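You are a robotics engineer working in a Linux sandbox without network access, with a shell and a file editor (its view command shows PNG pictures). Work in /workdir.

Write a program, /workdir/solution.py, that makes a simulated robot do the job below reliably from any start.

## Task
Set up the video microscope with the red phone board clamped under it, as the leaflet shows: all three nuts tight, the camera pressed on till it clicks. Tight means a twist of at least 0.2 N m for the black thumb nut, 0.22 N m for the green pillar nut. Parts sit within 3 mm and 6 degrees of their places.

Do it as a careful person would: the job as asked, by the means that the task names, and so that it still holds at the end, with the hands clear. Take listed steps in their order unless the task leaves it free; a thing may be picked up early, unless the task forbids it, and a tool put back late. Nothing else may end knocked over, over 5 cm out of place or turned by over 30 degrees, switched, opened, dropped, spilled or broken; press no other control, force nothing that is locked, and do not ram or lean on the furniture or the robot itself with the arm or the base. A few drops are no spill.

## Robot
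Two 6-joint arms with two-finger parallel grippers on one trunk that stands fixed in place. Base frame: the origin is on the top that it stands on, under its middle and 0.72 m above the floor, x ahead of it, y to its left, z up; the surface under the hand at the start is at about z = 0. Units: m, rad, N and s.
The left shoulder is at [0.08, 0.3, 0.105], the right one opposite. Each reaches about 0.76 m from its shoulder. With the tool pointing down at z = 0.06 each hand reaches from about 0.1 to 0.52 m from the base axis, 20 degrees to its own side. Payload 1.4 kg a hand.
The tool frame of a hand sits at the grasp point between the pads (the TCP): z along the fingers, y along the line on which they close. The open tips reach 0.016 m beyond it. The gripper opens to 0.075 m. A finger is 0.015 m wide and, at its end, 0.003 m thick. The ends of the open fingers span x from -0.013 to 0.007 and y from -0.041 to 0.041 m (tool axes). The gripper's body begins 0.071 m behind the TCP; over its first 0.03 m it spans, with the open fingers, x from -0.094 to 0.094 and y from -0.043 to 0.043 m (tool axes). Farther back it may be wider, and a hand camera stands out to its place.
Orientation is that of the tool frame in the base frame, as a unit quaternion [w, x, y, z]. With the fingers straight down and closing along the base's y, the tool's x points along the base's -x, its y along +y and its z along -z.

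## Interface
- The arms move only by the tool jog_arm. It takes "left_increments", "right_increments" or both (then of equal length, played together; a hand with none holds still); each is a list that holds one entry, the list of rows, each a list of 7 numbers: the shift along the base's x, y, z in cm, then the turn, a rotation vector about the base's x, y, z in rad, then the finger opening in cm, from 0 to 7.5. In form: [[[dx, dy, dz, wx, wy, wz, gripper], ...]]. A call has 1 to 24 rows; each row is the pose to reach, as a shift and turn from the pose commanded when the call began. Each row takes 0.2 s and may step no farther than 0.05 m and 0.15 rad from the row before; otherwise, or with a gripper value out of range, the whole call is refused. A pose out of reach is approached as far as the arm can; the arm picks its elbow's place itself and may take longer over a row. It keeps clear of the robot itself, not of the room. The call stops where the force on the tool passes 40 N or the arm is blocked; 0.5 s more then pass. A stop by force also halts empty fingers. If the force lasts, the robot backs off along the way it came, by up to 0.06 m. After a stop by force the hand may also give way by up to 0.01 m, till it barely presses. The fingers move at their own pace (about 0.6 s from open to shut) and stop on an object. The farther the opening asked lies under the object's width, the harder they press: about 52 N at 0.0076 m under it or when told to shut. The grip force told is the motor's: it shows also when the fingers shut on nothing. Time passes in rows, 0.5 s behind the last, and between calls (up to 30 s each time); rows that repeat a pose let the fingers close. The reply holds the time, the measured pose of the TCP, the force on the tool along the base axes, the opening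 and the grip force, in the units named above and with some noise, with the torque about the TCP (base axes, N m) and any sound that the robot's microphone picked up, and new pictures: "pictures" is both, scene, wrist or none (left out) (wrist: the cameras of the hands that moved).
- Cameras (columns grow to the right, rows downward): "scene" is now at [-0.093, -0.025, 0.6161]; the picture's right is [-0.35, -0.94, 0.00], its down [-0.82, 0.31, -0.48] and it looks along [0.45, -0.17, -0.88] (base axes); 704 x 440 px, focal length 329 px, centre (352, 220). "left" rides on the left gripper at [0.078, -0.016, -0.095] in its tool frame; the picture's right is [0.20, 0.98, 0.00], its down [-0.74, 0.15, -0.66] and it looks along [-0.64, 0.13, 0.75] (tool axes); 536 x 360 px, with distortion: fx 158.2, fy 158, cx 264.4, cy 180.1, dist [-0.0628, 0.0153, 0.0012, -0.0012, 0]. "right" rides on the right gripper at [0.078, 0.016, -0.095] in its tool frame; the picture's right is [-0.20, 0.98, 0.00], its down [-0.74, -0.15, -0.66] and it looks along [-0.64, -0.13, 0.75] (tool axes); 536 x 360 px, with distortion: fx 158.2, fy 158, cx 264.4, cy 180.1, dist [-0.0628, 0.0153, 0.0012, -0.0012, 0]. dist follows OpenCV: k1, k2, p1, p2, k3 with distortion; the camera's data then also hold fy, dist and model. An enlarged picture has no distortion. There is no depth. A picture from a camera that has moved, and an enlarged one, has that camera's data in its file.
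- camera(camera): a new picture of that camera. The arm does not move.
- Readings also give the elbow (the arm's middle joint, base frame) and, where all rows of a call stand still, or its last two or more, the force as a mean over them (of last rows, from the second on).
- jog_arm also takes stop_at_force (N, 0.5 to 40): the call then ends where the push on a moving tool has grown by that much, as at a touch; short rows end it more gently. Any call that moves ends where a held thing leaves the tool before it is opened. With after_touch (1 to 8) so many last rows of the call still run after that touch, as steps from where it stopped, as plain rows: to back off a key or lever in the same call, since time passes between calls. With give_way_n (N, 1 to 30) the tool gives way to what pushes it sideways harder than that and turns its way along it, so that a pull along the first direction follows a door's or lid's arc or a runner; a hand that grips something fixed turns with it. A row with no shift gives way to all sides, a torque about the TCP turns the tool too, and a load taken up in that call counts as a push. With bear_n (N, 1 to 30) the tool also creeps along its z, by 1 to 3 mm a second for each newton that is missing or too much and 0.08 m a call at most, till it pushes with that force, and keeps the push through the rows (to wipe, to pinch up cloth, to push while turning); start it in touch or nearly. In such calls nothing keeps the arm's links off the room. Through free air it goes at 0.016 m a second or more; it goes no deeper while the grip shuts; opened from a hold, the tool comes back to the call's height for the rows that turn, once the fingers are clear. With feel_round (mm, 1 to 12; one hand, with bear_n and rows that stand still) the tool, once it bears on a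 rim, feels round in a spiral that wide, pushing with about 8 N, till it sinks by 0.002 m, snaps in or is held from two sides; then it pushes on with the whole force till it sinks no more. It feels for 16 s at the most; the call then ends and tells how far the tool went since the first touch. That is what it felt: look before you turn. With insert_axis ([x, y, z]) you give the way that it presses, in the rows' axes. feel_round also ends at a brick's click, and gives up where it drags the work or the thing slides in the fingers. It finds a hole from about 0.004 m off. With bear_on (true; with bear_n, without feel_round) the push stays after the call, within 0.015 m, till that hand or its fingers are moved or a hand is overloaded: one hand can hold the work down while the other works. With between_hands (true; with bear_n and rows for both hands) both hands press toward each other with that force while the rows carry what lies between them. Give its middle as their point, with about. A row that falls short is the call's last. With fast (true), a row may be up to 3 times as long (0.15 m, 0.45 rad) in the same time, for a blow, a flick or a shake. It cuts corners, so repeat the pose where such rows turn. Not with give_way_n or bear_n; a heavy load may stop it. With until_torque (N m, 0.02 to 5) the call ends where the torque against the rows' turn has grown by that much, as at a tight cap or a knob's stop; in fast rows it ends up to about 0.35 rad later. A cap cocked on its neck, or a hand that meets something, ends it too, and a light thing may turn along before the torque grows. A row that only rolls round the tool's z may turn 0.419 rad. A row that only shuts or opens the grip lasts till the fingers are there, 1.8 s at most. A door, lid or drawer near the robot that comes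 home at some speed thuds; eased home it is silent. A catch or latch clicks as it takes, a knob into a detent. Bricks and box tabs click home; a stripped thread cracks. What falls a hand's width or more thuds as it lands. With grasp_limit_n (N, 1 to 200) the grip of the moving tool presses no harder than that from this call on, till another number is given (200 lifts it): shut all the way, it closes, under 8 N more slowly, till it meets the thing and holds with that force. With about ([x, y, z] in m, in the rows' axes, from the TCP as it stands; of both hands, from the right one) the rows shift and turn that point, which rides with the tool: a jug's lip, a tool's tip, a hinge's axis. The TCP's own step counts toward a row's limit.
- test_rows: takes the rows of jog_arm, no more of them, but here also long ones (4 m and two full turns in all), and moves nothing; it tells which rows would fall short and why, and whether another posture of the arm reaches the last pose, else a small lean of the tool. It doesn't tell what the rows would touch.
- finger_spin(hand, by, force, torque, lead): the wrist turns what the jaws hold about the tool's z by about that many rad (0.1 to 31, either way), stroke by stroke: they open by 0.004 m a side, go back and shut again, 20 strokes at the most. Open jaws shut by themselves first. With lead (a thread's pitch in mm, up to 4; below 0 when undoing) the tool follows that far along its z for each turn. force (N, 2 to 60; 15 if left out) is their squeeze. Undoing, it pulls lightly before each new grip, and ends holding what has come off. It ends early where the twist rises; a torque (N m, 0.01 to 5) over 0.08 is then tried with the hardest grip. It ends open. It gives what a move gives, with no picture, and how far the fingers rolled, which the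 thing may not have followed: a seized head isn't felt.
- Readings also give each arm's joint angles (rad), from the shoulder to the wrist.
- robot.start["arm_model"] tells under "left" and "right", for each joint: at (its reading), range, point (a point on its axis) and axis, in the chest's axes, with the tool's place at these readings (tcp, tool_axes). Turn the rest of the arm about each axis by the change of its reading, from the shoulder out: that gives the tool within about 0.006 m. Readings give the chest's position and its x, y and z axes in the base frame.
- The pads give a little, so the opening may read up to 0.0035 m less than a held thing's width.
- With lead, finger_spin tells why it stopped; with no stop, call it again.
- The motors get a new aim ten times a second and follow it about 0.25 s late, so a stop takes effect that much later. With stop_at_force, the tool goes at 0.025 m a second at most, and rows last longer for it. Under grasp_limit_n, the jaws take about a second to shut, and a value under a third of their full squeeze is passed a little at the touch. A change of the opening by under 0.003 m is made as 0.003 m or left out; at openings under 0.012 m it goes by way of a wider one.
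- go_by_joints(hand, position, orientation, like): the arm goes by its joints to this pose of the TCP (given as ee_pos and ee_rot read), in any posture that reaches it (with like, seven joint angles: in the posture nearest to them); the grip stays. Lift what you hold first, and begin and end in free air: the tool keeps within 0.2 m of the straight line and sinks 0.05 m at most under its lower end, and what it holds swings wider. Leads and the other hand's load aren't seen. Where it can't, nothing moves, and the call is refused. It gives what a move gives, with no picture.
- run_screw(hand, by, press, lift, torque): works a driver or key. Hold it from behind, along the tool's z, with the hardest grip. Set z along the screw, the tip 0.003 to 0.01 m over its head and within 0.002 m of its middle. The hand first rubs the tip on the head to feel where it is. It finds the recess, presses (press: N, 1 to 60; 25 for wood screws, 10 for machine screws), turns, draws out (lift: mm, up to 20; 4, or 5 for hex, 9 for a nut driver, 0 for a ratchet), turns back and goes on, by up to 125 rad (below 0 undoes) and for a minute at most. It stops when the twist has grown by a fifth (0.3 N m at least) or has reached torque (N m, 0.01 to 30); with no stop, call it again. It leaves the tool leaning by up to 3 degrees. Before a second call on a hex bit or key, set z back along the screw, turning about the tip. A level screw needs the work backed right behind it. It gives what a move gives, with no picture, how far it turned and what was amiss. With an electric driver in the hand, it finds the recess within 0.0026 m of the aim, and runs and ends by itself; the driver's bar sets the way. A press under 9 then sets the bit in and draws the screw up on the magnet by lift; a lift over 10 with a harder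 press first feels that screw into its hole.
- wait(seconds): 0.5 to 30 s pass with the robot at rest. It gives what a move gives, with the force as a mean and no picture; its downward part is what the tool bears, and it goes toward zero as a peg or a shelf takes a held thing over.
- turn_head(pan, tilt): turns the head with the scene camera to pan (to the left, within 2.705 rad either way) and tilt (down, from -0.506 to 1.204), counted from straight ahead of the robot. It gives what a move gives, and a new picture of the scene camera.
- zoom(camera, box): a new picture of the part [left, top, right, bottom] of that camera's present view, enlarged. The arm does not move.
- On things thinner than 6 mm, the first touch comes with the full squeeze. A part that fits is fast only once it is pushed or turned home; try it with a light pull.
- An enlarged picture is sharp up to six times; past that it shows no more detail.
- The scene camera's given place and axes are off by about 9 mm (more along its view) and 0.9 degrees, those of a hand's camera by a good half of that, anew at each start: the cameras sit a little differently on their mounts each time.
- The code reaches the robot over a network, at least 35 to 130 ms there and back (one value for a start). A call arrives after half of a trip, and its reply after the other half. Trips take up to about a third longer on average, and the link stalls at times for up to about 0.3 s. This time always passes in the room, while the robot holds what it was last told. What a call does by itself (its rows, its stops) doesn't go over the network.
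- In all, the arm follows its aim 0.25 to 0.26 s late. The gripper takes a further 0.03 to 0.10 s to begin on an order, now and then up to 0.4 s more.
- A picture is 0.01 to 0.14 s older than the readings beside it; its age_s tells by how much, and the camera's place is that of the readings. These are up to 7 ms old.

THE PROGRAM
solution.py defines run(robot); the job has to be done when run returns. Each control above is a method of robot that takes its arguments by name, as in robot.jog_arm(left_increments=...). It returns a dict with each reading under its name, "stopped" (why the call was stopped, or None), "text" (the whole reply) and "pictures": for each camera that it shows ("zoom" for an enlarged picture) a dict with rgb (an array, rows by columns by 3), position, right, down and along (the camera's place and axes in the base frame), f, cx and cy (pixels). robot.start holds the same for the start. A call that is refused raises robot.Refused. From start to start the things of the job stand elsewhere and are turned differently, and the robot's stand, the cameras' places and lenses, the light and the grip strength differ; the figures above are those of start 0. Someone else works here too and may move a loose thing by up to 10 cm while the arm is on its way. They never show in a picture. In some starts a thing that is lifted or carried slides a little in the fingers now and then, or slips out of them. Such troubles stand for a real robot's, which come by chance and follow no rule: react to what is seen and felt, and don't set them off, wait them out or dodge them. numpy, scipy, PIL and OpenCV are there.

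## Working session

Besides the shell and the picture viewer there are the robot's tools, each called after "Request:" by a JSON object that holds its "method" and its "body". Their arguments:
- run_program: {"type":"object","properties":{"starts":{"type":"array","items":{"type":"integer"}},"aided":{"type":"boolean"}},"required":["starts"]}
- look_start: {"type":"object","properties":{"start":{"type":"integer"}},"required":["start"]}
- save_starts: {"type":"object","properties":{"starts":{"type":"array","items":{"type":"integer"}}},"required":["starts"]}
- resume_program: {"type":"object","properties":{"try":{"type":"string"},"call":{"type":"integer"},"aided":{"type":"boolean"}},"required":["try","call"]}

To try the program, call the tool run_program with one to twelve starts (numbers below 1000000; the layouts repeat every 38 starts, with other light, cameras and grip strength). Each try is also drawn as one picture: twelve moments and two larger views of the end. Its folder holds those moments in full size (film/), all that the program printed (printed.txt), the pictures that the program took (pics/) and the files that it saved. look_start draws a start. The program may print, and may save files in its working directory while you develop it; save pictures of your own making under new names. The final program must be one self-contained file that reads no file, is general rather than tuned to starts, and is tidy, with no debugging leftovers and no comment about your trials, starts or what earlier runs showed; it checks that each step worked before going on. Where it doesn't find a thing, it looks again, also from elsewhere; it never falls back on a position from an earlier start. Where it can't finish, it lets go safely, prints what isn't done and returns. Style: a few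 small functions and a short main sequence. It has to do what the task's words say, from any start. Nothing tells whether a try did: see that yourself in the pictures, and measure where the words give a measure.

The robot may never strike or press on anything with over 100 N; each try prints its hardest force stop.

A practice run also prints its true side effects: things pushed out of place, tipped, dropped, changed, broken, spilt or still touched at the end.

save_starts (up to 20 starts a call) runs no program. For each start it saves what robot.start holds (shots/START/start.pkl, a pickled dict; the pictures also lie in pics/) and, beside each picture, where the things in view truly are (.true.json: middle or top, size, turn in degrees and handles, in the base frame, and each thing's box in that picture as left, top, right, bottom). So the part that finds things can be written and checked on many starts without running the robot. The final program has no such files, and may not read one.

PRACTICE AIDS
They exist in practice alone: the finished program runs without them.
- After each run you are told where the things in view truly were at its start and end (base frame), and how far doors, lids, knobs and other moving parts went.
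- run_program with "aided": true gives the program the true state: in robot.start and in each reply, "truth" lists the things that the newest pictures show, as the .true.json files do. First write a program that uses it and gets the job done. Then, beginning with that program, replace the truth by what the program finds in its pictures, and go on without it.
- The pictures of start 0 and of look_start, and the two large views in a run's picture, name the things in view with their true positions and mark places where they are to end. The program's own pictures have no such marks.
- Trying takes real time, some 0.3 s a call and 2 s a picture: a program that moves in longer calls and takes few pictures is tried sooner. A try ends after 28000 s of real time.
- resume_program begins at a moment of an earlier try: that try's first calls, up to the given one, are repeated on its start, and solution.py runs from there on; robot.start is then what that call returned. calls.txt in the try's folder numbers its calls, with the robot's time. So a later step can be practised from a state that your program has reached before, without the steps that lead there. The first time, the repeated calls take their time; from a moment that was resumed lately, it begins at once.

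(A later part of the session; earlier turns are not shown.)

```bash
cd /workdir; cat dev/src/20_vision.py dev/src/25_search.py dev/src/30_kin.py dev/src/40_belief.py
```

```text
# ---------------------------------------------------------------- fitting models to pictures

def told_pose(picture):
    """Where the robot says that the picture was taken from."""
    return pose(1000 * np.array(picture['position']), rot(rotvec(np.array([picture['right'], picture['down'], picture['along']]).T)))


class View:
    """An undistorted picture and the pose T of its camera."""

    def __init__(self, picture, T=None):
        self.f, self.centre = picture['f'], np.array([picture['cx'], picture['cy']]) - 0.5
        self.told = told_pose(picture)
        self.T = self.told if T is None else T
        self.rgb, self.size = picture['rgb'], np.array(picture['rgb'].shape[1::-1])

    def project(self, points):
        v = (points - self.T[:3, 3]) @ self.T[:3, :3]
        return self.f * v[..., :2] / np.maximum(v[..., 2:], 1e-3) + self.centre

    def rays(self, pixels):
        v = (np.asarray(pixels, float) - self.centre) / self.f
        return unit(np.concatenate([v, np.ones_like(v[..., :1])], -1)) @ self.T[:3, :3].T

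    def on_level(self, pixels, z):
        rays = self.rays(pixels)
        return self.T[:3, 3] + rays * (z - self.T[2, 3]) / np.minimum(rays[..., 2:], -1e-3)

    def scale(self, point):
        """Pixels per mm at that point."""
        return self.f / max((point - self.T[:3, 3]) @ self.T[:3, 2], 20.0)

    def inside(self, pixels, margin=3):
        return ((pixels > margin) & (pixels < self.size - 1 - margin)).all(-1)

    def colours(self, pixels, blur=0.7):
        """The blurred picture's colours at a table of pixels."""
        at = np.clip(pixels, 0, self.size - 1)
        lo, hi = np.maximum(at.min((0, 1)) - 3 * blur - 2, 0).astype(int), (at.max((0, 1)) + 3 * blur + 3).astype(int)
        crop = cv2.GaussianBlur(self.rgb[lo[1]:hi[1], lo[0]:hi[0]].astype(np.float32), (0, 0), blur)
        return cv2.remap(crop, (at - lo).astype(np.float32), None, cv2.INTER_LINEAR, borderMode=cv2.BORDER_REPLICATE)


class Edges:
    """Those edge points of a shape at pose T that the view should show, and the change of colour across each."""

    def __init__(self, view, shape, T, others=(), most=420):
        eye = apply(inv(T), view.T[:3, 3])
        sight = unit(shape.points - eye)
        front1, front2 = dots(sight, shape.n1) < 0, dots(sight, shape.n2) < 0
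        outline = front1 != front2
        clear = (shape.points[:, 2] > 0.2) | (T[2, 3] > 9.5)        # a contact shadow blurs the foot of what rests
        rows = np.flatnonzero(clear & (outline | (front1 & (dots(shape.n1, shape.n2) < 0.85))))
        rows = rows[view.inside(view.project(apply(T, shape.points[rows])), 4)]
        reach = np.cumsum(shape.length[rows] * np.linalg.norm(np.cross(shape.along[rows], sight[rows]), axis=1))
        step = max(3.0 / view.scale(apply(T, shape.middle)), reach[-1] / (2 * most) if len(rows) else 0)
        rows = rows[np.diff(reach // step, prepend=0) > 0]
        both = shape.n1[rows] + shape.n2[rows]
        grazed = unit(np.cross(shape.along[rows], sight[rows]))
        grazed = np.where(outline[rows, None], grazed * np.sign(dots(grazed, both))[:, None], unit(both))
        rounding = shape.fillet[rows, None] * (grazed - both / (1 + dots(shape.n1[rows], shape.n2[rows]))[:, None])
        sharp = apply(T, shape.points[rows])
        pixels = view.project(sharp)
        tangent = unit(view.project(sharp + 0.1 * shape.along[rows] @ T[:3, :3].T) - pixels)
        normal = tangent[:, ::-1] * (1, -1)
        rays = view.rays(np.concatenate([pixels, pixels + 1.6 * normal, pixels - 1.6 * normal]))
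        depth, colour, owner = (a.reshape(3, len(rows), *a.shape[1:]) for a in cast([(shape, T), *others], view.T[:3, 3], rays))
        distance = np.linalg.norm(sharp - view.T[:3, 3], axis=1)
        hidden = (depth[0] < distance - 0.6) | ((owner[1:] > 0) & (depth[1:] < distance - 3)).any(0)
        change = colour[1] - colour[2]
        plain = shape.metal[rows] | (np.linalg.norm(change, axis=1) > 0.16 * colour[1:].mean((0, 2)) + 8)
        keep = ~hidden & plain & (owner[1:] == 0).any(0)
        self.view, self.rows, self.normal, self.change = view, rows[keep], normal[keep], change[keep]
        self.local, self.metal = (shape.points[rows] + rounding)[keep], shape.metal[rows[keep]]

    def match(self, steps):
        """How far these steps of colour across the edges go the expected way; on bare metal any way will do."""
        along = np.maximum(dots(steps, unit(self.change)[:, None]), 0)
        return np.where(self.metal[:, None], np.linalg.norm(steps, axis=2), along)

    def jacobian(self, T):
        """Pixels of the points, and how they shift across their edges as T is moved."""
        view, points = self.view, apply(T, self.local)
        v = (points - view.T[:3, 3]) @ view.T[:3, :3]
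        slope = np.c_[self.normal, -dots(self.normal, v[:, :2]) / v[:, 2]] * view.f / v[:, 2:] @ view.T[:3, :3].T
        return view.project(points), np.c_[slope, np.cross(points - T[:3, 3], slope)]

    def response(self, pixels, half, blur):
        """How much the picture looks like the expected edge at pixels (points x places x 2); may exceed 1."""
        across = half * self.normal[:, None]
        a, b = self.view.colours(pixels + across, blur), self.view.colours(pixels - across, blur)
        return self.match(a - b) ** 2 / (np.linalg.norm(a - b, axis=2) + 1e-3) / (6 + 0.075 * (a + b).mean(2))

    def peaks(self, T, reach):
        """Offsets across each edge at which the picture has an edge like it, and their weights."""
        pixels, _ = self.jacobian(T)
        steps = np.arange(-reach, reach + 1.0)
        line = pixels[:, None] + steps[None, :, None] * self.normal[:, None]
        sideways = (self.normal[:, ::-1] * (1.5, -1.5))[:, None]
        profile = sum(np.split(self.view.colours(np.concatenate([line - sideways, line, line + sideways])), 3)) / 3
        slope = profile[:, 2:] - profile[:, :-2]
        along = self.match(slope)
        left, mid, right = along[:, :-2], along[:, 1:-1], along[:, 2:]
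        strength = mid ** 2 / (np.linalg.norm(slope[:, 1:-1], axis=2) + 1e-3) / (5 + 0.1 * profile[:, 2:-2].mean(2))
        weight = np.where((mid >= left) & (mid > right), strength ** 2 / (1 + strength ** 2), 0)
        offset = steps[2:-2] + np.clip((right - left) / (2 * (2 * mid - left - right) + 1e-6), -0.5, 0.5)
        best = np.argsort(-weight, axis=1)[:, :5]
        return pixels, np.take_along_axis(offset, best, 1), np.take_along_axis(weight, best, 1)


@dataclass
class Fit:
    T: np.ndarray
    score: float = 0.0                                      # share of the expected edges that were found
    count: int = 0                                          # edge points in sight
    middle: np.ndarray = None                               # where those lie
    info: np.ndarray = None                                 # inverse covariance from the picture
    pull: np.ndarray = None                                 # info times the move that the picture alone asks for


def search_near(view, shape, T, cov, others):
    """The best pose on a grid over what cov allows round T, and the grid's step in pixels."""
    edges = Edges(view, shape, T, others, most=45)
    if len(edges.local) < 6:
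        return T, 0.0
    root = np.linalg.cholesky(cov)
    _, sizes, ways = np.linalg.svd(edges.jacobian(T)[1] @ root / math.sqrt(len(edges.local)), full_matrices=False)
    step = 2.5
    while np.prod(2 * np.round(3.2 * sizes / step) + 1) > 4000:
        step *= 1.2
    grid = np.meshgrid(*[np.arange(-n, n + 1) * step / max(size, 1e-6) for size in sizes for n in [round(3.2 * size / step)]])
    grid = np.stack(grid, -1).reshape(-1, 6)
    moves, points = grid @ ways @ root.T, apply(T, edges.local)[:, None]
    response = edges.response(view.project(points + moves[:, :3] + np.cross(moves[:, 3:], points - T[:3, 3])), 0.7 * step, round(step) / 2)
    best = np.argmax((response ** 2 / (1 + response ** 2)).mean(0) - 0.006 * dots(grid, grid))
    return moved(T, moves[best]), step


def refine(view, shape, T, prior, cov, others=(), reaches=(10, 5)):
    """Moves T till the shape's edges lie on those of the picture; prior and cov tell what was known before."""
    stiffness = np.linalg.inv(cov)
    for reach in reaches:
        edges = Edges(view, shape, T, others)
        if len(edges.local) < 6:
            return Fit(T)
        (_, offset, weight), J, move = edges.peaks(T, reach + 2), edges.jacobian(T)[1], np.zeros(6)
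        noise = (0.3 ** 2 + (0.08 * view.scale(apply(T, edges.local.mean(0)))) ** 2) * max(1, len(J) / 25)
        for sigma in np.geomspace(max(reach / 2.5, 1.2), 0.9, 7):
            miss = offset - (J @ move)[:, None]
            like = weight * np.exp(-0.5 * (miss / sigma) ** 2)
            share = like / (like.sum(1, keepdims=True) + 0.12) / (noise * sigma)
            info, pull = (J.T * share.sum(1)) @ J, J.T @ (share * miss).sum(1)
            step = np.linalg.solve(info + stiffness, pull + stiffness @ (gap(T, prior) - move))
            move += step
        T = moved(T, move)
    support = np.minimum((weight * np.exp(-0.5 * (miss / 1.3) ** 2)).max(1) / 0.6, 1)
    return Fit(T, float(support.mean()), len(support), apply(T, edges.local.mean(0)), info, pull - info @ step)


def locate(view, shape, T, cov, others):
    """Fits the shape to the picture, wherever cov allows it to be round T."""
    start, step = search_near(view, shape, T, cov, others)
    return refine(view, shape, start, T, cov, others, (round(2 * step) + 2, 5))


# ---------------------------------------------------------------- finding things by colour and outline

def tones(rgb):
    """Colours as two ratios and a brightness, all logarithmic."""
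    v = np.log(np.asarray(rgb, np.float32) + 15)
    return np.stack([v[..., 0] - v[..., 1], v[..., 2] - v[..., 1], v.max(-1)], -1)


def likeness(seen, expected):
    """How well tones agree, from 0 to 1; shade and shine change a colour's depth more than its hue."""
    d, depth = seen - expected, np.hypot(expected[..., 0], expected[..., 1])
    width = 0.085 + 0.07 * (expected[..., 2] < 4.35)
    deeper = dots(d[..., :2], unit(expected[..., :2])) ** 2
    hue = (dots(d[..., :2], d[..., :2]) - deeper) / (width + 0.17 * depth) ** 2
    return np.exp(-0.5 * (hue + deeper / (width + 0.36 * depth) ** 2 + (d[..., 2] / 0.5) ** 2))


def is_mat(seen):
    d = seen - tones(TABLE_COLOUR)
    return (np.hypot(d[..., 0], d[..., 1]) < 0.075) & (d[..., 2] > -0.9) & (d[..., 2] < 0.4)


TABLE_GRID = np.array([(x, y, 0.0) for x in range(-60, 760, 20) for y in range(-900, 700, 20)])


class Survey:
    """A wide view of the table, and which of its pixels show the bare mat, the robot, or a thing already found."""

    def __init__(self, camera, view, robot_bodies):
        self.camera, self.view, self.bodies = camera, view, robot_bodies
        self.robot = np.zeros(view.rgb.shape[:2], bool)
        for shape, T in robot_bodies:
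            for solid in shape.solids:
                self.robot |= self.outline(solid, T, 3)
        colours = self.lookup(view.rgb, view.project(TABLE_GRID[view.inside(view.project(TABLE_GRID))]))
        mat = TABLE_COLOUR
        for width in (0.09, 0.06, 0.04):
            alike = colours[np.hypot(*(tones(colours) - tones(mat))[:, :2].T) < width]
            mat = np.median(alike, axis=0) if len(alike) else mat
        self.rgb = cv2.transform(cv2.GaussianBlur(view.rgb, (0, 0), 1.0), np.diag(TABLE_COLOUR / mat))
        self.mat = np.concatenate([is_mat(tones(rows)) for rows in np.array_split(self.rgb, 12)])
        self.explained, self.covered = self.robot.copy(), np.zeros_like(self.robot)

    def outline(self, solid, T, margin):
        mask, corners = np.zeros(self.robot.shape, np.uint8), apply(T, solid.corners)
        corners = corners[(corners - self.view.T[:3, 3]) @ self.view.T[:3, 2] > 15]
        if len(corners):
            hull = cv2.convexHull(np.clip(self.view.project(corners), -20000, 20000).astype(np.int32))
            cv2.fillConvexPoly(mask, hull, 1)
            cv2.polylines(mask, [hull], True, 1, int(2 * margin * self.view.scale(corners.mean(0))) + 1)
        return mask > 0

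    def explain(self, shape, T):
        for solid in shape.solids:
            mask = self.outline(solid, T, 4)
            self.covered |= mask
            self.explained[mask] |= likeness(tones(self.rgb[mask]), tones(0.85 * solid.colour)) > 0.1

    def lookup(self, image, pixels):
        at = np.clip(np.round(pixels).astype(int), 0, self.view.size - 1)
        return image[at[..., 1], at[..., 0]]

    def candidates(self, shape, rest, turns, most):
        """Places where the shape's colours fill the space over its footprint and the mat lies round it, the likeliest first."""
        middle, cells = apply(rest, shape.middle), int(1.3 * shape.radius / 3) + 4
        patch = np.stack(np.meshgrid(*[3.0 * np.arange(-cells, cells + 1)] * 2, [-3000]), -1).reshape(-1, 3)
        depth = cast([(shape, rest)], middle + 3000 * UP, unit(patch))[0].reshape(2 * cells + 1, -1)
        footprint = np.isfinite(depth)
        height = np.median(shape.middle[2] + 3000 - depth[footprint])
        grid = np.stack(np.meshgrid(np.arange(-80, 800, 3.0), np.arange(-950, 750, 3.0), rest[2, 3]), -1)[:, :, 0]
        colours = {tuple(solid.colour) for solid in shape.solids if solid.radius > 0.3 * shape.radius} - {BRIGHT}
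        like, mat, sighted = np.ones(grid.shape[:2], np.float32), np.zeros(grid.shape[:2], np.float32), False
        for share in (0.2, 0.5, 0.85) if height > 12 else (0.7,):
            pixels = self.view.project(grid + UP * share * height)
            seen, bare = tones(self.lookup(self.rgb, pixels)), self.lookup(self.mat, pixels)
            known = ~self.lookup(self.explained, pixels) & self.view.inside(pixels)
            alike = np.max([likeness(seen, tones(0.85 * np.array(colour))) for colour in colours], 0)
            like = np.where(known, np.minimum(like, ndimage.grey_closing(2 * alike * ~bare, 3)), like)
            mat, sighted = np.maximum(mat, np.where(known, bare, 0.4)), sighted | known
        away = 3 * ndimage.distance_transform_edt(~footprint) - 0.2 * height
        strength = np.zeros(like.shape)
        for turn in turns:
            inner, rim = (ndimage.rotate(mask / mask.sum(), -math.degrees(turn), reshape=False, order=1) for mask in (footprint, (away > 2) & (away < 11)))
            filled, unseen = cv2.filter2D(like * sighted, -1, inner), cv2.filter2D(np.float32(~sighted), -1, inner)
            filled += np.minimum(0.4 * unseen, filled) - 0.7 * cv2.filter2D(like * sighted, -1, rim)
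            strength = np.maximum(strength, filled * np.minimum(1.6 * cv2.filter2D(mat, -1, rim), 1))
        peaks = (strength == ndimage.maximum_filter(strength, int(shape.radius / 3) + 3)) & (strength > max(0.05, 0.3 * strength.max()))
        return grid[peaks][np.argsort(-strength[peaks])[:most]]

    def agreement(self, shape, T, shifts):
        """How much the picture looks like the shape at T, for each of these level shifts."""
        view, middle = self.view, apply(T, shape.middle)
        corners, rim = view.project(apply(T, shape.corners)), 5 * view.scale(middle)
        lo, hi = corners.min(0) - rim, corners.max(0) + rim
        step = math.sqrt(np.prod(hi - lo) / 400)
        pixels = np.stack(np.meshgrid(np.arange(lo[0], hi[0], step), np.arange(lo[1], hi[1], step)), -1)
        _, colour, owner = cast([(shape, T)], view.T[:3, 3], view.rays(pixels.reshape(-1, 2)))
        inside = (owner == 0).reshape(pixels.shape[:2])
        distance, nearest = ndimage.distance_transform_edt(~inside, return_indices=True)
        used = distance <= max(rim / step, 1)
        expected, inside = tones(colour).reshape(*inside.shape, 3)[nearest[0], nearest[1]][used], inside[used]
        at = pixels[used] + (view.project(middle + shifts) - view.project(middle))[:, None]
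        like = likeness(tones(self.lookup(self.rgb, at)), expected) * ~self.lookup(self.mat, at)
        like = np.where(self.lookup(self.explained, at) | ~view.inside(at, 0), 0.25, like)
        return like[:, inside].mean(1) - 0.7 * like[:, ~inside].mean(1)

    def find(self, shape, rest, symmetry, others, most=6):
        """The best fit of a shape that lies as rest says, turned any way, with its merit."""
        reach = np.linspace(-1, 1, 9) * max(0.22 * shape.radius, 6)
        shifts = np.array([(x, y, 0) for x in reach for y in reach])
        turns = np.arange(0, 2 * PI / symmetry - 0.01, min(11 / shape.radius, 0.26))
        guesses = []
        for place in self.candidates(shape, rest, turns, most):
            for turn in turns:
                T = pose(R=rz(turn)) @ rest
                T[:2, 3] += (place - apply(T, shape.middle))[:2]
                agreement = self.agreement(shape, T, shifts)
                guesses.append((agreement.max(), pose(shifts[agreement.argmax()]) @ T))
        best, tried = (0.0, None), []
        for _, T in sorted(guesses, key=lambda guess: -guess[0]):
            if len(tried) < 6 and all(norm(gap(T, U) * (1, 1, 1, 0, 0, 30)) > 14 for U in tried):
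                tried.append(T)
                T = pose(shifts[self.agreement(shape, T, shifts).argmax()]) @ T
                doubt = max(2.5, 0.04 * shape.radius)
                fit = locate(self.view, shape, T, spread((doubt, doubt, 2), (0.012, 0.012, 0.07 if len(turns) > 1 else 0.001)), others)
                merit = fit.score * self.agreement(shape, fit.T, np.zeros((1, 3)))[0] * (fit.count > 12)
                best = max(best, (merit, fit), key=lambda found: found[0])
        return best


# ---------------------------------------------------------------- kinematics

SIDE = {'left': 1, 'right': -1}
UPPER_ARM, FOREARM, FOREARM_BEND, WRIST, HAND = 264.0, 252.2, 0.2405, 74.0, np.array([44.0, 0.0, 166.3])
Q_LOW = np.array([-2.58, -1.535, 0.035, -1.535, -1.535, -2.059])
Q_HIGH = np.array([2.58, 2.059, 3.054, 1.535, 1.535, 2.059])


def links(hand, q):
    """The shoulder, elbow, wrist and hand points, and the tool's pose, at these joint angles."""
    R = rz(q[0])
    shoulder = np.array([60, 300 * SIDE[hand], 105]) + 20 * R[:, 0]
    elbow = shoulder + UPPER_ARM * (R @ ry(q[1])[:, 2])
    wrist = elbow + FOREARM * (R @ ry(q[1] + q[2] - FOREARM_BEND)[:, 2])
    R = R @ ry(q[1] + q[2] + q[3])
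    root = wrist + WRIST * R[:, 2]
    R = R @ rx(q[4]) @ rz(q[5])
    return shoulder, elbow, wrist, root, pose(root + R @ HAND, R)


def fk(hand, q):
    return links(hand, q)[4]


def ik(hand, T):
    """Joint angles for that tool pose (limits are not checked), or None out of reach."""
    w = T[:3, 3] - T[:3, :3] @ HAND - (60, 300 * SIDE[hand], 105)
    turn = math.atan2(w[1], w[0])
    M = rz(-turn) @ T[:3, :3]
    pitch = math.atan2(M[0, 2], M[2, 2]) % (2 * PI)
    out, up = math.hypot(w[0], w[1]) - 20 - WRIST * math.sin(pitch), w[2] - WRIST * math.cos(pitch)
    c = (out * out + up * up - UPPER_ARM ** 2 - FOREARM ** 2) / (2 * UPPER_ARM * FOREARM)
    if abs(c) > 1:
        return None
    bend = math.acos(c)
    lean = math.atan2(out, up) - math.atan2(FOREARM * math.sin(bend), UPPER_ARM + FOREARM * c)
    bend += FOREARM_BEND
    return np.array([turn, lean, bend, pitch - lean - bend, -math.asin(np.clip(M[1, 2], -1, 1)), math.atan2(M[1, 0], M[1, 1])])


def jacobian(hand, q):
    """The tool's move (shift, turn) for each joint's turn."""
    shoulder, elbow, wrist, root, T = links(hand, q)
    R = rz(q[0])
    axes = np.array([UP, R[:, 1], R[:, 1], R[:, 1], R @ ry(q[1] + q[2] + q[3])[:, 0], T[:3, 2]])
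    points = np.array([shoulder - 20 * R[:, 0], shoulder, elbow, wrist, root, root])
    return np.c_[np.cross(axes, T[:3, 3] - points), axes].T


# ---------------------------------------------------------------- what is known, and how well

def lever(r):
    """Turns a rigid move about one point into the same move about a point r farther on."""
    return np.block([[np.eye(3), np.cross(r, np.eye(3))], [np.zeros((3, 3)), np.eye(3)]])


def both(R):
    return np.kron(np.eye(2), R)


def spread(shift, turn):
    """The covariance of a move with those errors, each one number or three."""
    return np.diag(np.r_[np.broadcast_to(shift, 3), np.broadcast_to(turn, 3)] ** 2)


class Belief:
    """A Kalman filter over the errors of the joint readings, of the cameras' mounts and of all things' poses."""
    SIZE = 6 * 32

    def __init__(self):
        self.P, self.owners, self.used = np.zeros((self.SIZE, self.SIZE)), [], 0

    def claim(self, owner, cov):
        slot = slice(self.used, self.used + len(cov))
        self.P[slot, slot], self.used = cov, slot.stop
        self.owners.append(owner)
        return slot

    def observe(self, H, info, pull):
        """Takes in a measurement of H x, given as its information and that times its deviation."""
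        gain = self.P @ H.T @ np.linalg.inv(np.eye(len(H)) + info @ H @ self.P @ H.T)
        change = gain @ pull
        self.P = self.P - gain @ info @ H @ self.P
        self.P = (self.P + self.P.T) / 2
        for owner in self.owners:
            owner.nudge(change[owner.slot])

    def fade(self, slot, kept, cov):
        """Keeps only that share of what is known in the slot, and adds new doubt."""
        self.P[slot] *= np.reshape(kept, (-1, 1))
        self.P[:, slot] *= kept
        self.P[slot, slot] += cov


class Frame:
    """An uncertain pose that rides on a parent frame (None: the base)."""

    def __init__(self, belief, parent, local, cov):
        self.belief, self.parent, self.local, self.slot = belief, parent, local, belief.claim(self, cov)

    @property
    def T(self):
        return self.local if self.parent is None else self.parent.T @ self.local

    def nudge(self, change):
        self.local = moved(self.local, change)

    def slope(self, other=None):
        """How its pose moves with each of the filter's unknowns, in the base frame or as seen from another."""
        H = np.zeros((6, Belief.SIZE))
        H[:, self.slot] = np.eye(6) if self.parent is None else both(self.parent.T[:3, :3])
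        for frame, sign in ((self.parent, 1), (other, -1)):
            if frame is not None:
                H += sign * lever(self.T[:3, 3] - frame.T[:3, 3]) @ frame.slope()
        return H

    def doubt(self, other=None):
        H = self.slope(other)
        return H @ self.belief.P @ H.T

    def loosen(self, cov):
        self.belief.fade(self.slot, 1.0, cov)

    def put(self, parent, T, cov):
        """Forgets where it was."""
        self.parent, self.local = parent, T if parent is None else inv(parent.T) @ T
        self.belief.fade(self.slot, 0.0, cov)

    def attach(self, parent):
        """From now on it rides on that frame."""
        back, A = np.eye(4) if parent is None else inv(parent.T), np.eye(Belief.SIZE)
        A[self.slot] = both(back[:3, :3]) @ self.slope(parent)
        self.belief.P = A @ self.belief.P @ A.T
        self.parent, self.local = parent, back @ self.T
```

```bash
cd /workdir; cat dev/src/50_arm.py dev/src/60_bench.py
```

```text
# ---------------------------------------------------------------- arms and cameras

# How far the joints may be from their readings: for good, in one posture, and after one move.
JOINT_ERROR = np.array([[15, 15, 18, 35, 35, 50], [4, 4, 5, 6, 6, 6], [1.5, 0.6, 0.6, 1, 1.5, 2]]) / 1000
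PARKED = np.array([0.0, -0.7, 1.55, 0.6, 0.0, 0.0])
STIFFNESS = np.array([80, 80, 80, 10, 10, 10]) * 1000.0                # of the joints, in N mm per rad
MOST_SAG = np.array([4, 25, 20, 60, 40, 30]) / 1000
SHAKE = 0.011, -0.009, 0.007, -0.005, 0.0035, -0.002, 0, 0
WIDE_OPEN, FULL_SQUEEZE = 75.0, 200


class Stopped(Trouble):
    """A move ended before its last row."""


class Arm:
    """One arm. Its poses and joint angles are true ones, as far as they are known, not those that it reads."""

    def __init__(self, robot, belief, hand):
        self.robot, self.belief, self.hand = robot, belief, hand
        self.errors, self.slot = np.zeros(18), belief.claim(self, np.diag(JOINT_ERROR.ravel() ** 2))
        self.held, self.held_width, self.clicked = None, 0.0, False
        self.read(robot.start)
        self.aim, self.sag, self.opening = self.reading, np.zeros(6), WIDE_OPEN
        self.camera = Camera(robot, belief, hand, self, spread(4.5, 0.006))

    def read(self, reply):
        j, mirror = reply[self.hand + '_joint angles'], -SIDE[self.hand]
        q = np.array([mirror * j[0], j[1], j[3], j[4], mirror * (j[5] - PI / 2), mirror * j[6]])
        J, miss = jacobian(self.hand, q)[:3], 1000 * np.array(reply[self.hand + '_ee_pos']) - fk(self.hand, q)[:3, 3]
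        self.reading = q + J.T @ np.linalg.solve(J @ J.T + np.eye(3) * 200 ** 2, miss)
        self.width = 1000 * reply[self.hand + '_width']
        self.clicked |= any(line.startswith('heard') and ('snap' in line or 'click' in line) for line in reply.get('text', '').split('\n'))

    @property
    def offset(self):
        return self.errors.reshape(3, 6).sum(0)

    @property
    def q(self):
        return self.reading + self.offset

    @property
    def T(self):
        return fk(self.hand, self.q)

    @property
    def target(self):
        """Where the joints would come to rest if nothing held them back."""
        return self.aim + self.offset - self.sag

    @property
    def aimed(self):
        return fk(self.hand, self.target)

    def nudge(self, change):
        self.errors = self.errors + change

    def slope(self):
        H = np.zeros((6, Belief.SIZE))
        H[:, self.slot] = np.tile(jacobian(self.hand, self.q), 3)
        return H

    def leeway(self, q):
        """How far the joints are from their ends."""
        return min((q - self.offset - Q_LOW).min(), (Q_HIGH - q + self.offset).min())

    def nimble(self, q):
        """Whether the arm is well away from its ends, from full stretch, and from having its hand over its own foot."""
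        return self.leeway(q) > 0.015 and q[2] > 0.44 and (links(self.hand, q)[3] - links(self.hand, q)[0]) @ rz(q[0])[:, 0] > 25

    def solve(self, T, margin=0.02):
        q = ik(self.hand, T)
        return q if q is not None and self.leeway(q) > margin and q[2] > 0.45 else None

    def take(self, reply):
        """Takes in the readings after a move."""
        before = self.reading
        self.read(reply)
        kept = np.repeat([1, math.exp(-(norm(self.reading - before) / 0.6) ** 2), 0], 6)
        self.errors *= kept
        self.belief.fade(self.slot, kept, np.diag(JOINT_ERROR.ravel() ** 2 * (1 - kept ** 2)))

    def send(self, path, **options):
        """Runs through these joint angles, one row each."""
        for start in range(0, len(path), 24):
            aims, begin = [q - self.offset + self.sag for q in path[start:start + 24]], fk(self.hand, self.aim)
            rows = [[*map(float, gap(begin, fk(self.hand, q)) * (0.1, 0.1, 0.1, 1, 1, 1)), self.opening / 10] for q in aims]
            try:
                reply = self.robot.jog_arm(**{self.hand + '_increments': [rows]}, **options)
            except self.robot.Refused as refusal:
                raise Trouble(f'a move was refused: {refusal}') from refusal
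            self.take(reply)
            self.aim = aims[-1]
            stop = reply['stopped'] or 'out of reach' in reply['text'] and 'a pose was out of reach'
            if stop:
                self.aim = self.reading
                self.take(self.robot.wait(seconds=1.0))
            if self.held and not self.opening and self.width < self.held_width - 5:
                lost, self.held = self.held, None
                lost.attach(None)
                lost.found = False
                raise Trouble(f'the {lost.name} slipped out of the fingers')
            if stop:
                raise Stopped(stop)

    def along(self, T, step=25.0, turn=0.1, start=None):
        """Joint angles on the straight line to T."""
        start = self.aimed if start is None else start
        way = gap(start, T)
        count = int(max(norm(way[:3]) / step, norm(way[3:]) / turn)) + 1
        path = [self.solve(moved(start, way * (k + 1) / count), -0.01) for k in range(count)]
        if any(q is None for q in path):
            raise Trouble('a pose is out of reach')
        return path

    def line(self, T, step=25.0, **options):
        self.send(self.along(T, step), **options)

    def swing(self, *stops):
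        """Goes straight in joint angles from each stop to the next, slowing down at each."""
        path = [self.target]
        for stop in stops:
            steps = joint_steps(self.hand, path[-1], stop, 32.0, 0.13)
            path += [(3 * steps[0] + steps[1]) / 4, *steps[1:-1], (steps[-2] + 3 * stop) / 4, stop]
        self.send(path[1:])

    def shake(self, q):
        """A dying shake about q, which keeps friction from leaving an error; it moves the tool as little as can be."""
        J = jacobian(self.hand, q)[:3] * np.array([[1], [1], [2]])
        signs = min(product((1, -1), (1.3,), (1.3, -1.3), *[(1, -1)] * 3), key=lambda s: norm(J @ s))
        return [q + size * np.array(signs) for size in SHAKE]

    def settle(self, T, within):
        """Goes to T through free air, and allows from then on for the sag that shows there."""
        for _ in range(3):
            path = self.along(T, 12.0)
            self.send(path + self.shake(path[-1]))
            miss = gap(self.T, T)
            if max(norm(miss[:3] / within), norm(miss[3:]) / (0.01 * np.max(within))) < 1:
                break
            self.sag = np.clip(self.sag + 0.8 * (path[-1] - self.q), -MOST_SAG, MOST_SAG)

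    def pushing(self, T, point, force):
        """The joint angles to aim at, for the tool to stand at T and push that point straight down with that force."""
        q = ik(self.hand, T)
        return q - force * (lever(point - T[:3, 3]) @ jacobian(self.hand, q))[2] / STIFFNESS

    def relax(self):
        """Stops pushing."""
        self.line(self.T, 6.0)

    def grip(self, opening, squeeze=FULL_SQUEEZE):
        self.opening, self.sag = opening, np.zeros(6)
        self.send([self.target] * (3 if squeeze == FULL_SQUEEZE else 8), grasp_limit_n=squeeze)

    def bodies(self, q):
        """The arm at those joint angles, as shapes with their poses; the fingers come first, the foot last."""
        shoulder, elbow, _, _, T = links(self.hand, q)
        return [(fingers(round(self.width), 1.5), T), (PALM, T), (FORE_LINK, pose(elbow, rz(q[0]) @ ry(q[1] + q[2]))),
                (UPPER_LINK, pose(shoulder, rz(q[0]) @ ry(q[1]))), (FOOT, pose((60, 300 * SIDE[self.hand], 0)))]

    def balls(self, q, opening):
        """Balls that fill the arm at those joint angles, six for its links first."""
        _, elbow, wrist, _, T = links(self.hand, q)
        hand = hand_balls(round(opening))
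        return np.r_[np.c_[np.linspace(elbow, wrist, 6), np.linspace(55, 42, 6)], np.c_[apply(T, hand[:, :3]), hand[:, 3]]]


def joint_steps(hand, a, b, step, turn):
    """Joint angles from a to b, close enough that the tool goes and turns no farther than that between two."""
    speeds = [jacobian(hand, a + (b - a) * share) @ (b - a) for share in (0, 0.25, 0.5, 0.75, 1)]
    count = max(max(norm(v[:3]) / step, norm(v[3:]) / turn, np.abs(b - a).max() / 0.2) for v in speeds)
    return list(np.linspace(a, b, int(count) + 2))


class Camera(Frame):
    def __init__(self, robot, belief, name, parent, cov):
        self.robot, self.name, self.lens = robot, name, robot.start['pictures'][name]
        super().__init__(belief, parent, inv(parent.T) @ told_pose(self.lens), cov)
        self.size = np.array(self.lens['rgb'].shape[1::-1])

    def pixels(self, points):
        """Where the points lie in its whole picture."""
        v = apply(inv(self.T), points)
        v = np.clip(v[:, :2] / np.maximum(v[:, 2:], 1.0), -2, 2)
        k1, k2 = self.lens['dist'][:2] if 'dist' in self.lens else (0, 0)
        r2 = dots(v, v)[:, None]
        return v * (1 + k1 * r2 + k2 * r2 ** 2) * self.lens['f'] + (self.lens['cx'], self.lens['cy'])

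    def recall(self, view):
        view.T = self.T

    def enlarge(self, corner, size):
        box = [int(round(v)) for v in (*corner, *(corner + size))]
        return self.robot.zoom(camera=self.name, box=box)['pictures']['zoom']

    def zoom(self, points, margin=8.0):
        """An enlarged picture of the points."""
        pixels = np.clip(self.pixels(points), 0, self.size)
        lo, hi = pixels.min(0), pixels.max(0)
        margin *= self.lens['f'] / norm(np.mean(points, 0) - self.T[:3, 3])
        size = self.size * np.clip(((hi - lo + 2 * margin) / self.size).max(), 1 / 6, 0.8)
        return View(self.enlarge(np.clip((lo + hi - size) / 2, 0, self.size - size), size), self.T)


class Head(Camera):
    """The scene camera; it rides on the pose that the robot tells for it."""

    def __init__(self, robot, belief):
        self.told = told_pose(robot.start['pictures']['scene'])
        super().__init__(robot, belief, 'scene', Frame(belief, None, self.told, spread(0, 0)), spread(8.0, 0.012))

    def turn(self, pan, tilt=1.0):
        picture = self.robot.turn_head(pan=pan, tilt=tilt)['pictures']['scene']
        self.parent.local = self.told = told_pose(picture)
        self.loosen(spread(0.2, 0.0005))
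        return picture

    def mosaic(self, pan, points, times=3):
        """The whole view at that pan, pieced together from enlarged pictures where the points lie."""
        whole = self.turn(pan)
        rgb = cv2.resize(np.ascontiguousarray(whole['rgb']), None, fx=times, fy=times)
        whole = dict(whole, rgb=rgb, **{key: whole[key] * times for key in ('f', 'cx', 'cy')})
        pixels, tile = self.pixels(points), self.size / times
        for cell in np.unique(pixels[((pixels > 0) & (pixels < self.size)).all(1)] // tile, axis=0):
            part = self.enlarge(np.clip(cell * tile - 2, 0, self.size - tile - 4), tile + 4)
            k, (x, y), (width, height) = whole['f'] / part['f'], (cell * self.size).astype(int), self.size
            M = np.c_[np.eye(2) * k, [whole[c] - 0.5 - k * (part[c] - 0.5) - at for c, at in (('cx', x), ('cy', y))]]
            piece, plain = cv2.warpAffine(part['rgb'], M, (width, height), borderMode=cv2.BORDER_REPLICATE), rgb[y:y + height, x:x + width]
            plain[:] = np.minimum(piece * (plain.mean((0, 1)) / piece.mean((0, 1))), 255)
        return View(whole, self.T)

    def recall(self, view):
        """Takes the head to stand as it did for that view."""
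        self.parent.local = view.told
        view.T = self.T

    def face(self, point):
        """Turns to the point, unless that is well in view."""
        self.parent.local = self.told
        if np.abs(self.pixels(point[None])[0] / self.size - 0.5).max() > 0.33:
            way = point - self.T[:3, 3]
            self.turn(math.atan2(way[1], way[0]), float(np.clip(math.atan2(-way[2], norm(way[:2])), 0.6, 1.15)))


# ---------------------------------------------------------------- the bench: things, looking and finding a way

ROUND = 24                                        # the symmetry given to round things
ON_TABLE = spread((25, 25, 0.1), (0.001, 0.001, 0.2))
MODEL_ERROR = spread(0.12, 0.003)


class Thing(Frame):
    """Something with a shape. It lies at height rest till it is moved, and looks the same after each 1/symmetry turn."""

    def __init__(self, belief, name, shape, symmetry=1, rest=0.0):
        super().__init__(belief, None, pose(), spread(0, 0))
        self.name, self.shape, self.symmetry, self.rest = name, shape, symmetry, rest
        self.found = self.mapped = self.seated = False

    @property
    def middle(self):
        return apply(self.T, self.shape.middle)

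    @property
    def corners(self):
        return apply(self.T, self.shape.corners)

    def turns(self):
        return [pose(R=rz(2 * PI * k / self.symmetry)) for k in range(self.symmetry)]


class Clutter:
    """How far points are from whatever else stands about: all that could lie behind pixels which don't show bare mat."""
    CELL, CORNER, COUNT = 10.0, np.array([-400.0, -1100.0, 0.0]), (140, 220, 72)

    def __init__(self, surveys):
        floor = np.stack(np.meshgrid(*map(np.arange, self.COUNT[:2]), 0, indexing='ij'), -1)[:, :, 0] * self.CELL + self.CORNER
        free, mat = np.zeros((*floor.shape[:2], 30), bool), np.zeros(floor.shape[:2], bool)
        for survey in surveys:
            survey.camera.recall(survey.view)
            bare = cv2.morphologyEx(survey.mat.astype(np.uint8), cv2.MORPH_OPEN, np.ones((7, 7))) > 0
            clear = cv2.morphologyEx((bare | survey.covered).astype(np.uint8), cv2.MORPH_CLOSE, np.ones((5, 5))) > 0
            for level in reversed(range(free.shape[2])):
                pixels = survey.view.project(floor + UP * level * self.CELL)
                inside = survey.view.inside(pixels)
                free[..., level] |= inside & (survey.lookup(clear, pixels) | survey.lookup(survey.robot, pixels) & (floor[..., 0] < 150))
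            mat |= inside & survey.lookup(bare, pixels)
        labels, _ = ndimage.label(ndimage.binary_opening(mat))
        rows = np.argwhere(labels == np.bincount(labels[labels > 0]).argmax())
        table = cv2.fillConvexPoly(np.zeros(mat.shape, np.uint8), cv2.convexHull(np.r_[rows, rows * (0, 1)][:, ::-1].astype(np.int32)), 1)
        height = np.where(free.any(2), np.minimum((free.argmax(2) + 1) // 2, 8), self.COUNT[2])
        height[floor[..., 0] < 20] = 0
        self.set_heights(ndimage.median_filter(np.where(table, height, self.COUNT[2]), 2))

    def set_heights(self, height):
        self.height, self.room = height, np.full(self.COUNT, np.inf, np.float32)
        for level in np.unique(height[height > 0]):
            aside, above = ndimage.distance_transform_edt(height < level), np.maximum(np.arange(self.COUNT[2]) - level + 1, 0)
            self.room = np.minimum(self.room, self.CELL * np.hypot(aside[..., None], above, dtype=np.float32))

    def distance(self, points):
        return ndimage.map_coordinates(self.room, ((points - self.CORNER) / self.CELL).T, order=1, mode='nearest')


class Bench:
    def __init__(self, robot):
        self.robot, self.belief = robot, Belief()
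        self.arms = [Arm(robot, self.belief, hand) for hand in SIDE]
        self.head = Head(robot, self.belief)
        self.things, self.surveys, self.clutter, self.chance = [], [], None, np.random.default_rng(0)
        self.jaws, self.stand = Thing(self.belief, 'fingers', None), self.add(Thing(self.belief, 'stand', STAND))

    def add(self, thing):
        self.things.append(thing)
        return thing

    def scene(self, *without):
        return [(thing.shape, thing.T) for thing in self.things if thing.found and thing not in without]

    def robot_bodies(self):
        return [body for arm in self.arms for body in arm.bodies(arm.q)] + [MAST]

    def see(self, view, camera, thing, slack=None, least=0.45, others=None):
        """Fits the thing to the view and learns from that; tells whether it is there. slack is how far it may have slipped."""
        view.T = camera.T
        if others is None:
            others = self.scene(thing) + (self.robot_bodies() if camera is self.head else camera.parent.bodies(camera.parent.q)[:2])
        doubt = thing.doubt(camera) + MODEL_ERROR
        fit = locate(view, thing.shape, thing.T, doubt, others)
        if slack is not None and fit.score < 0.85:
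            axes = both(np.eye(3) if thing.parent is None else thing.parent.T[:3, :3])
            far = locate(view, thing.shape, thing.T, doubt + axes @ slack @ axes.T, others)
            if far.score > max(fit.score + 0.15, 0.6) and far.count > max(0.5 * fit.count, 20):
                thing.loosen(slack)
                fit = far
        return fit.count >= 12 and fit.score >= least and self.learn(camera, thing, fit)

    def learn(self, camera, thing, fit):
        """Takes in a fit, allowing for a model that is a little off, most of all in the distance that its size tells."""
        carry, sight = lever(fit.T[:3, 3] - fit.middle), np.r_[fit.middle - camera.T[:3, 3], 0, 0, 0] * 0.12 / thing.shape.radius
        soften = np.linalg.inv(np.eye(6) + fit.info @ (carry @ MODEL_ERROR @ carry.T + np.outer(sight, sight)))
        self.belief.observe(thing.slope(camera), soften @ fit.info, soften @ (fit.pull + fit.info @ gap(thing.T, fit.T)))
        return True

    def look(self, camera, things, slack=None, points=None):
        """Takes one picture of the things and gives those that it shows. The last of them may have slipped by slack."""
        points = np.concatenate([thing.corners for thing in things]) if points is None else points
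        if camera is self.head:
            camera.face(points.mean(0))
        view = camera.zoom(points, 8.0 if slack is None else 16.0)
        return [thing for thing in things if self.see(view, camera, thing, slack if thing is things[-1] else None)]

    def clearance(self, arm, path, opening, load=None, without=()):
        """The least room round the arm, and round a load (points in the tool frame), at each of these joint angles."""
        balls = np.array([arm.balls(q, opening) for q in path])
        if load is not None:
            balls = np.concatenate([balls, [np.c_[apply(fk(arm.hand, q), load), np.zeros(len(load))] for q in path]], 1)
        radius = balls[..., 3] + np.minimum(0.3 * balls[..., 3], 5)
        room = np.minimum(balls[..., 2] + 6, self.clutter.distance(balls[..., :3].reshape(-1, 3)).reshape(radius.shape) + 6) - radius
        other = self.arms[arm is self.arms[0]]
        for bodies, extra in ((self.scene(*without), 0), ([*other.bodies(PARKED), arm.bodies(PARKED)[-1], MAST], 6)):
            for shape, T in bodies:
                local = apply(inv(T), balls[..., :3])
                near = ((local > shape.lo - radius[..., None] - 40) & (local < shape.hi + radius[..., None] + 40)).all(-1)
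                room[near] = np.minimum(room[near], shape.distance(local[near]) - radius[near] - extra)
        for k, q in enumerate(path):
            upper = apply(inv(pose(links(arm.hand, q)[0], rz(q[0]) @ ry(q[1]))), balls[k, 6:, :3])
            room[k, 6:] = np.minimum(room[k, 6:], UPPER_LINK.distance(upper) - radius[k, 6:] - 6)
        return np.minimum(room.min(1), 40)

    def travel(self, arm, q):
        """Takes the arm to those joint angles, with the other one out of the way."""
        self.park(self.arms[arm is self.arms[0]])
        self.swing(arm, q)

    def park(self, arm):
        if np.abs(arm.q - PARKED).max() > 0.15:
            self.swing(arm, PARKED)

    def swing(self, arm, q):
        for _ in range(3):
            try:
                return arm.swing(*Route(self, arm, q).find())
            except Stopped as stop:
                print(f'The {arm.hand} arm was held up: {stop}')
        raise Trouble(f'the {arm.hand} arm does not get through')


class Route:
    """The search for a way along which an arm, with what it holds, can swing to a goal."""

    def __init__(self, bench, arm, goal):
        self.bench, self.arm, self.ends = bench, arm, [arm.target, goal]
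        self.load = None if arm.held is None else apply(arm.held.local, arm.held.shape.points[::len(arm.held.shape.points) // 70])
        self.chance, self.checked, self.ample = bench.chance, {}, 22
        self.tight = self.room(self.ends) - 2

    def room(self, path):
        arm = self.arm
        room = self.bench.clearance(arm, path, arm.width if arm.held else max(arm.width, arm.opening), self.load, [arm.held])
        return np.where([arm.nimble(q) for q in path], room, np.minimum(room, 0))

    def tips(self, path):
        return np.array([fk(self.arm.hand, q)[:3, 3] for q in path])

    def free(self, path):
        """Where there is room enough; near its ends the way may be as tight as they are."""
        away = np.linalg.norm(self.tips(path)[:, None] - self.tips(self.ends), axis=2)
        return self.room(path) > np.minimum((self.tight + self.ample / 150 * away).min(1), self.ample)

    def climb(self, q):
        """Short steps from q toward ever more room."""
        steps = []
        for _ in range(10):
            J = jacobian(self.arm.hand, q) * np.array([[1], [1], [1], [160], [160], [160]])
            tries = q + (unit(self.chance.normal(size=(40, 6)) + (0, 0, 1, 0, 0, 0)) * 22) @ J @ np.linalg.inv(J.T @ J + 900 * np.eye(6))
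            room = self.room(tries)
            q = tries[room.argmax()]
            steps.append(q)
            if room.max() > 34:
                break
        return steps

    def shortest(self, nodes):
        """The shortest chain of nodes from the first to the second with all its links free, or None."""
        spots = np.c_[np.array(nodes) * (60, 60, 60, 60, 60, 40), self.tips(nodes)]
        cost = np.linalg.norm(spots[:, None] - spots, axis=2) ** 1.05 + 40
        while True:
            for (a, b), free in self.checked.items():
                cost[a, b] = cost[b, a] = cost[a, b] if free else np.inf
            before, chain = dijkstra(cost, indices=1, return_predecessors=True)[1], [0]
            if before[0] < 0:
                return None
            while chain[-1] != 1:
                chain.append(before[chain[-1]])
            for link in zip(chain, chain[1:]):
                if link not in self.checked:
                    self.checked[link] = self.free(joint_steps(self.arm.hand, nodes[link[0]], nodes[link[1]], 12.0, 0.1)).all()
                if not self.checked[link]:
                    break
            else:
                return [nodes[k] for k in chain[1:]]

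    def find(self):
        nodes = list(self.ends)
        for attempt, self.ample in enumerate((22, 22, 22, 15, 15, 10, 10)):
            stops, self.checked = [], {link: free for link, free in self.checked.items() if free or attempt not in (3, 5)}
            for end in self.ends:
                steps = self.climb(end)
                tucked = np.r_[steps[-1][0], -0.45, 1.2, 1.2, 0, steps[-1][5]]
                stops += steps + [steps[-1] + share * (tucked - steps[-1]) - (0, rise, 0, 0, 0, 0) + self.chance.normal(0, 0.1 * attempt, 6)
                                  for share in (0, 0.2, 0.45, 0.9) for rise in (0, 0.15, 0.35) if share or rise]
            nodes += [q for q, free in zip(stops, self.free(stops)) if free]
            way = self.shortest(nodes)
            if way:
                return way
        raise Trouble('there is no clear way for the arm')
```

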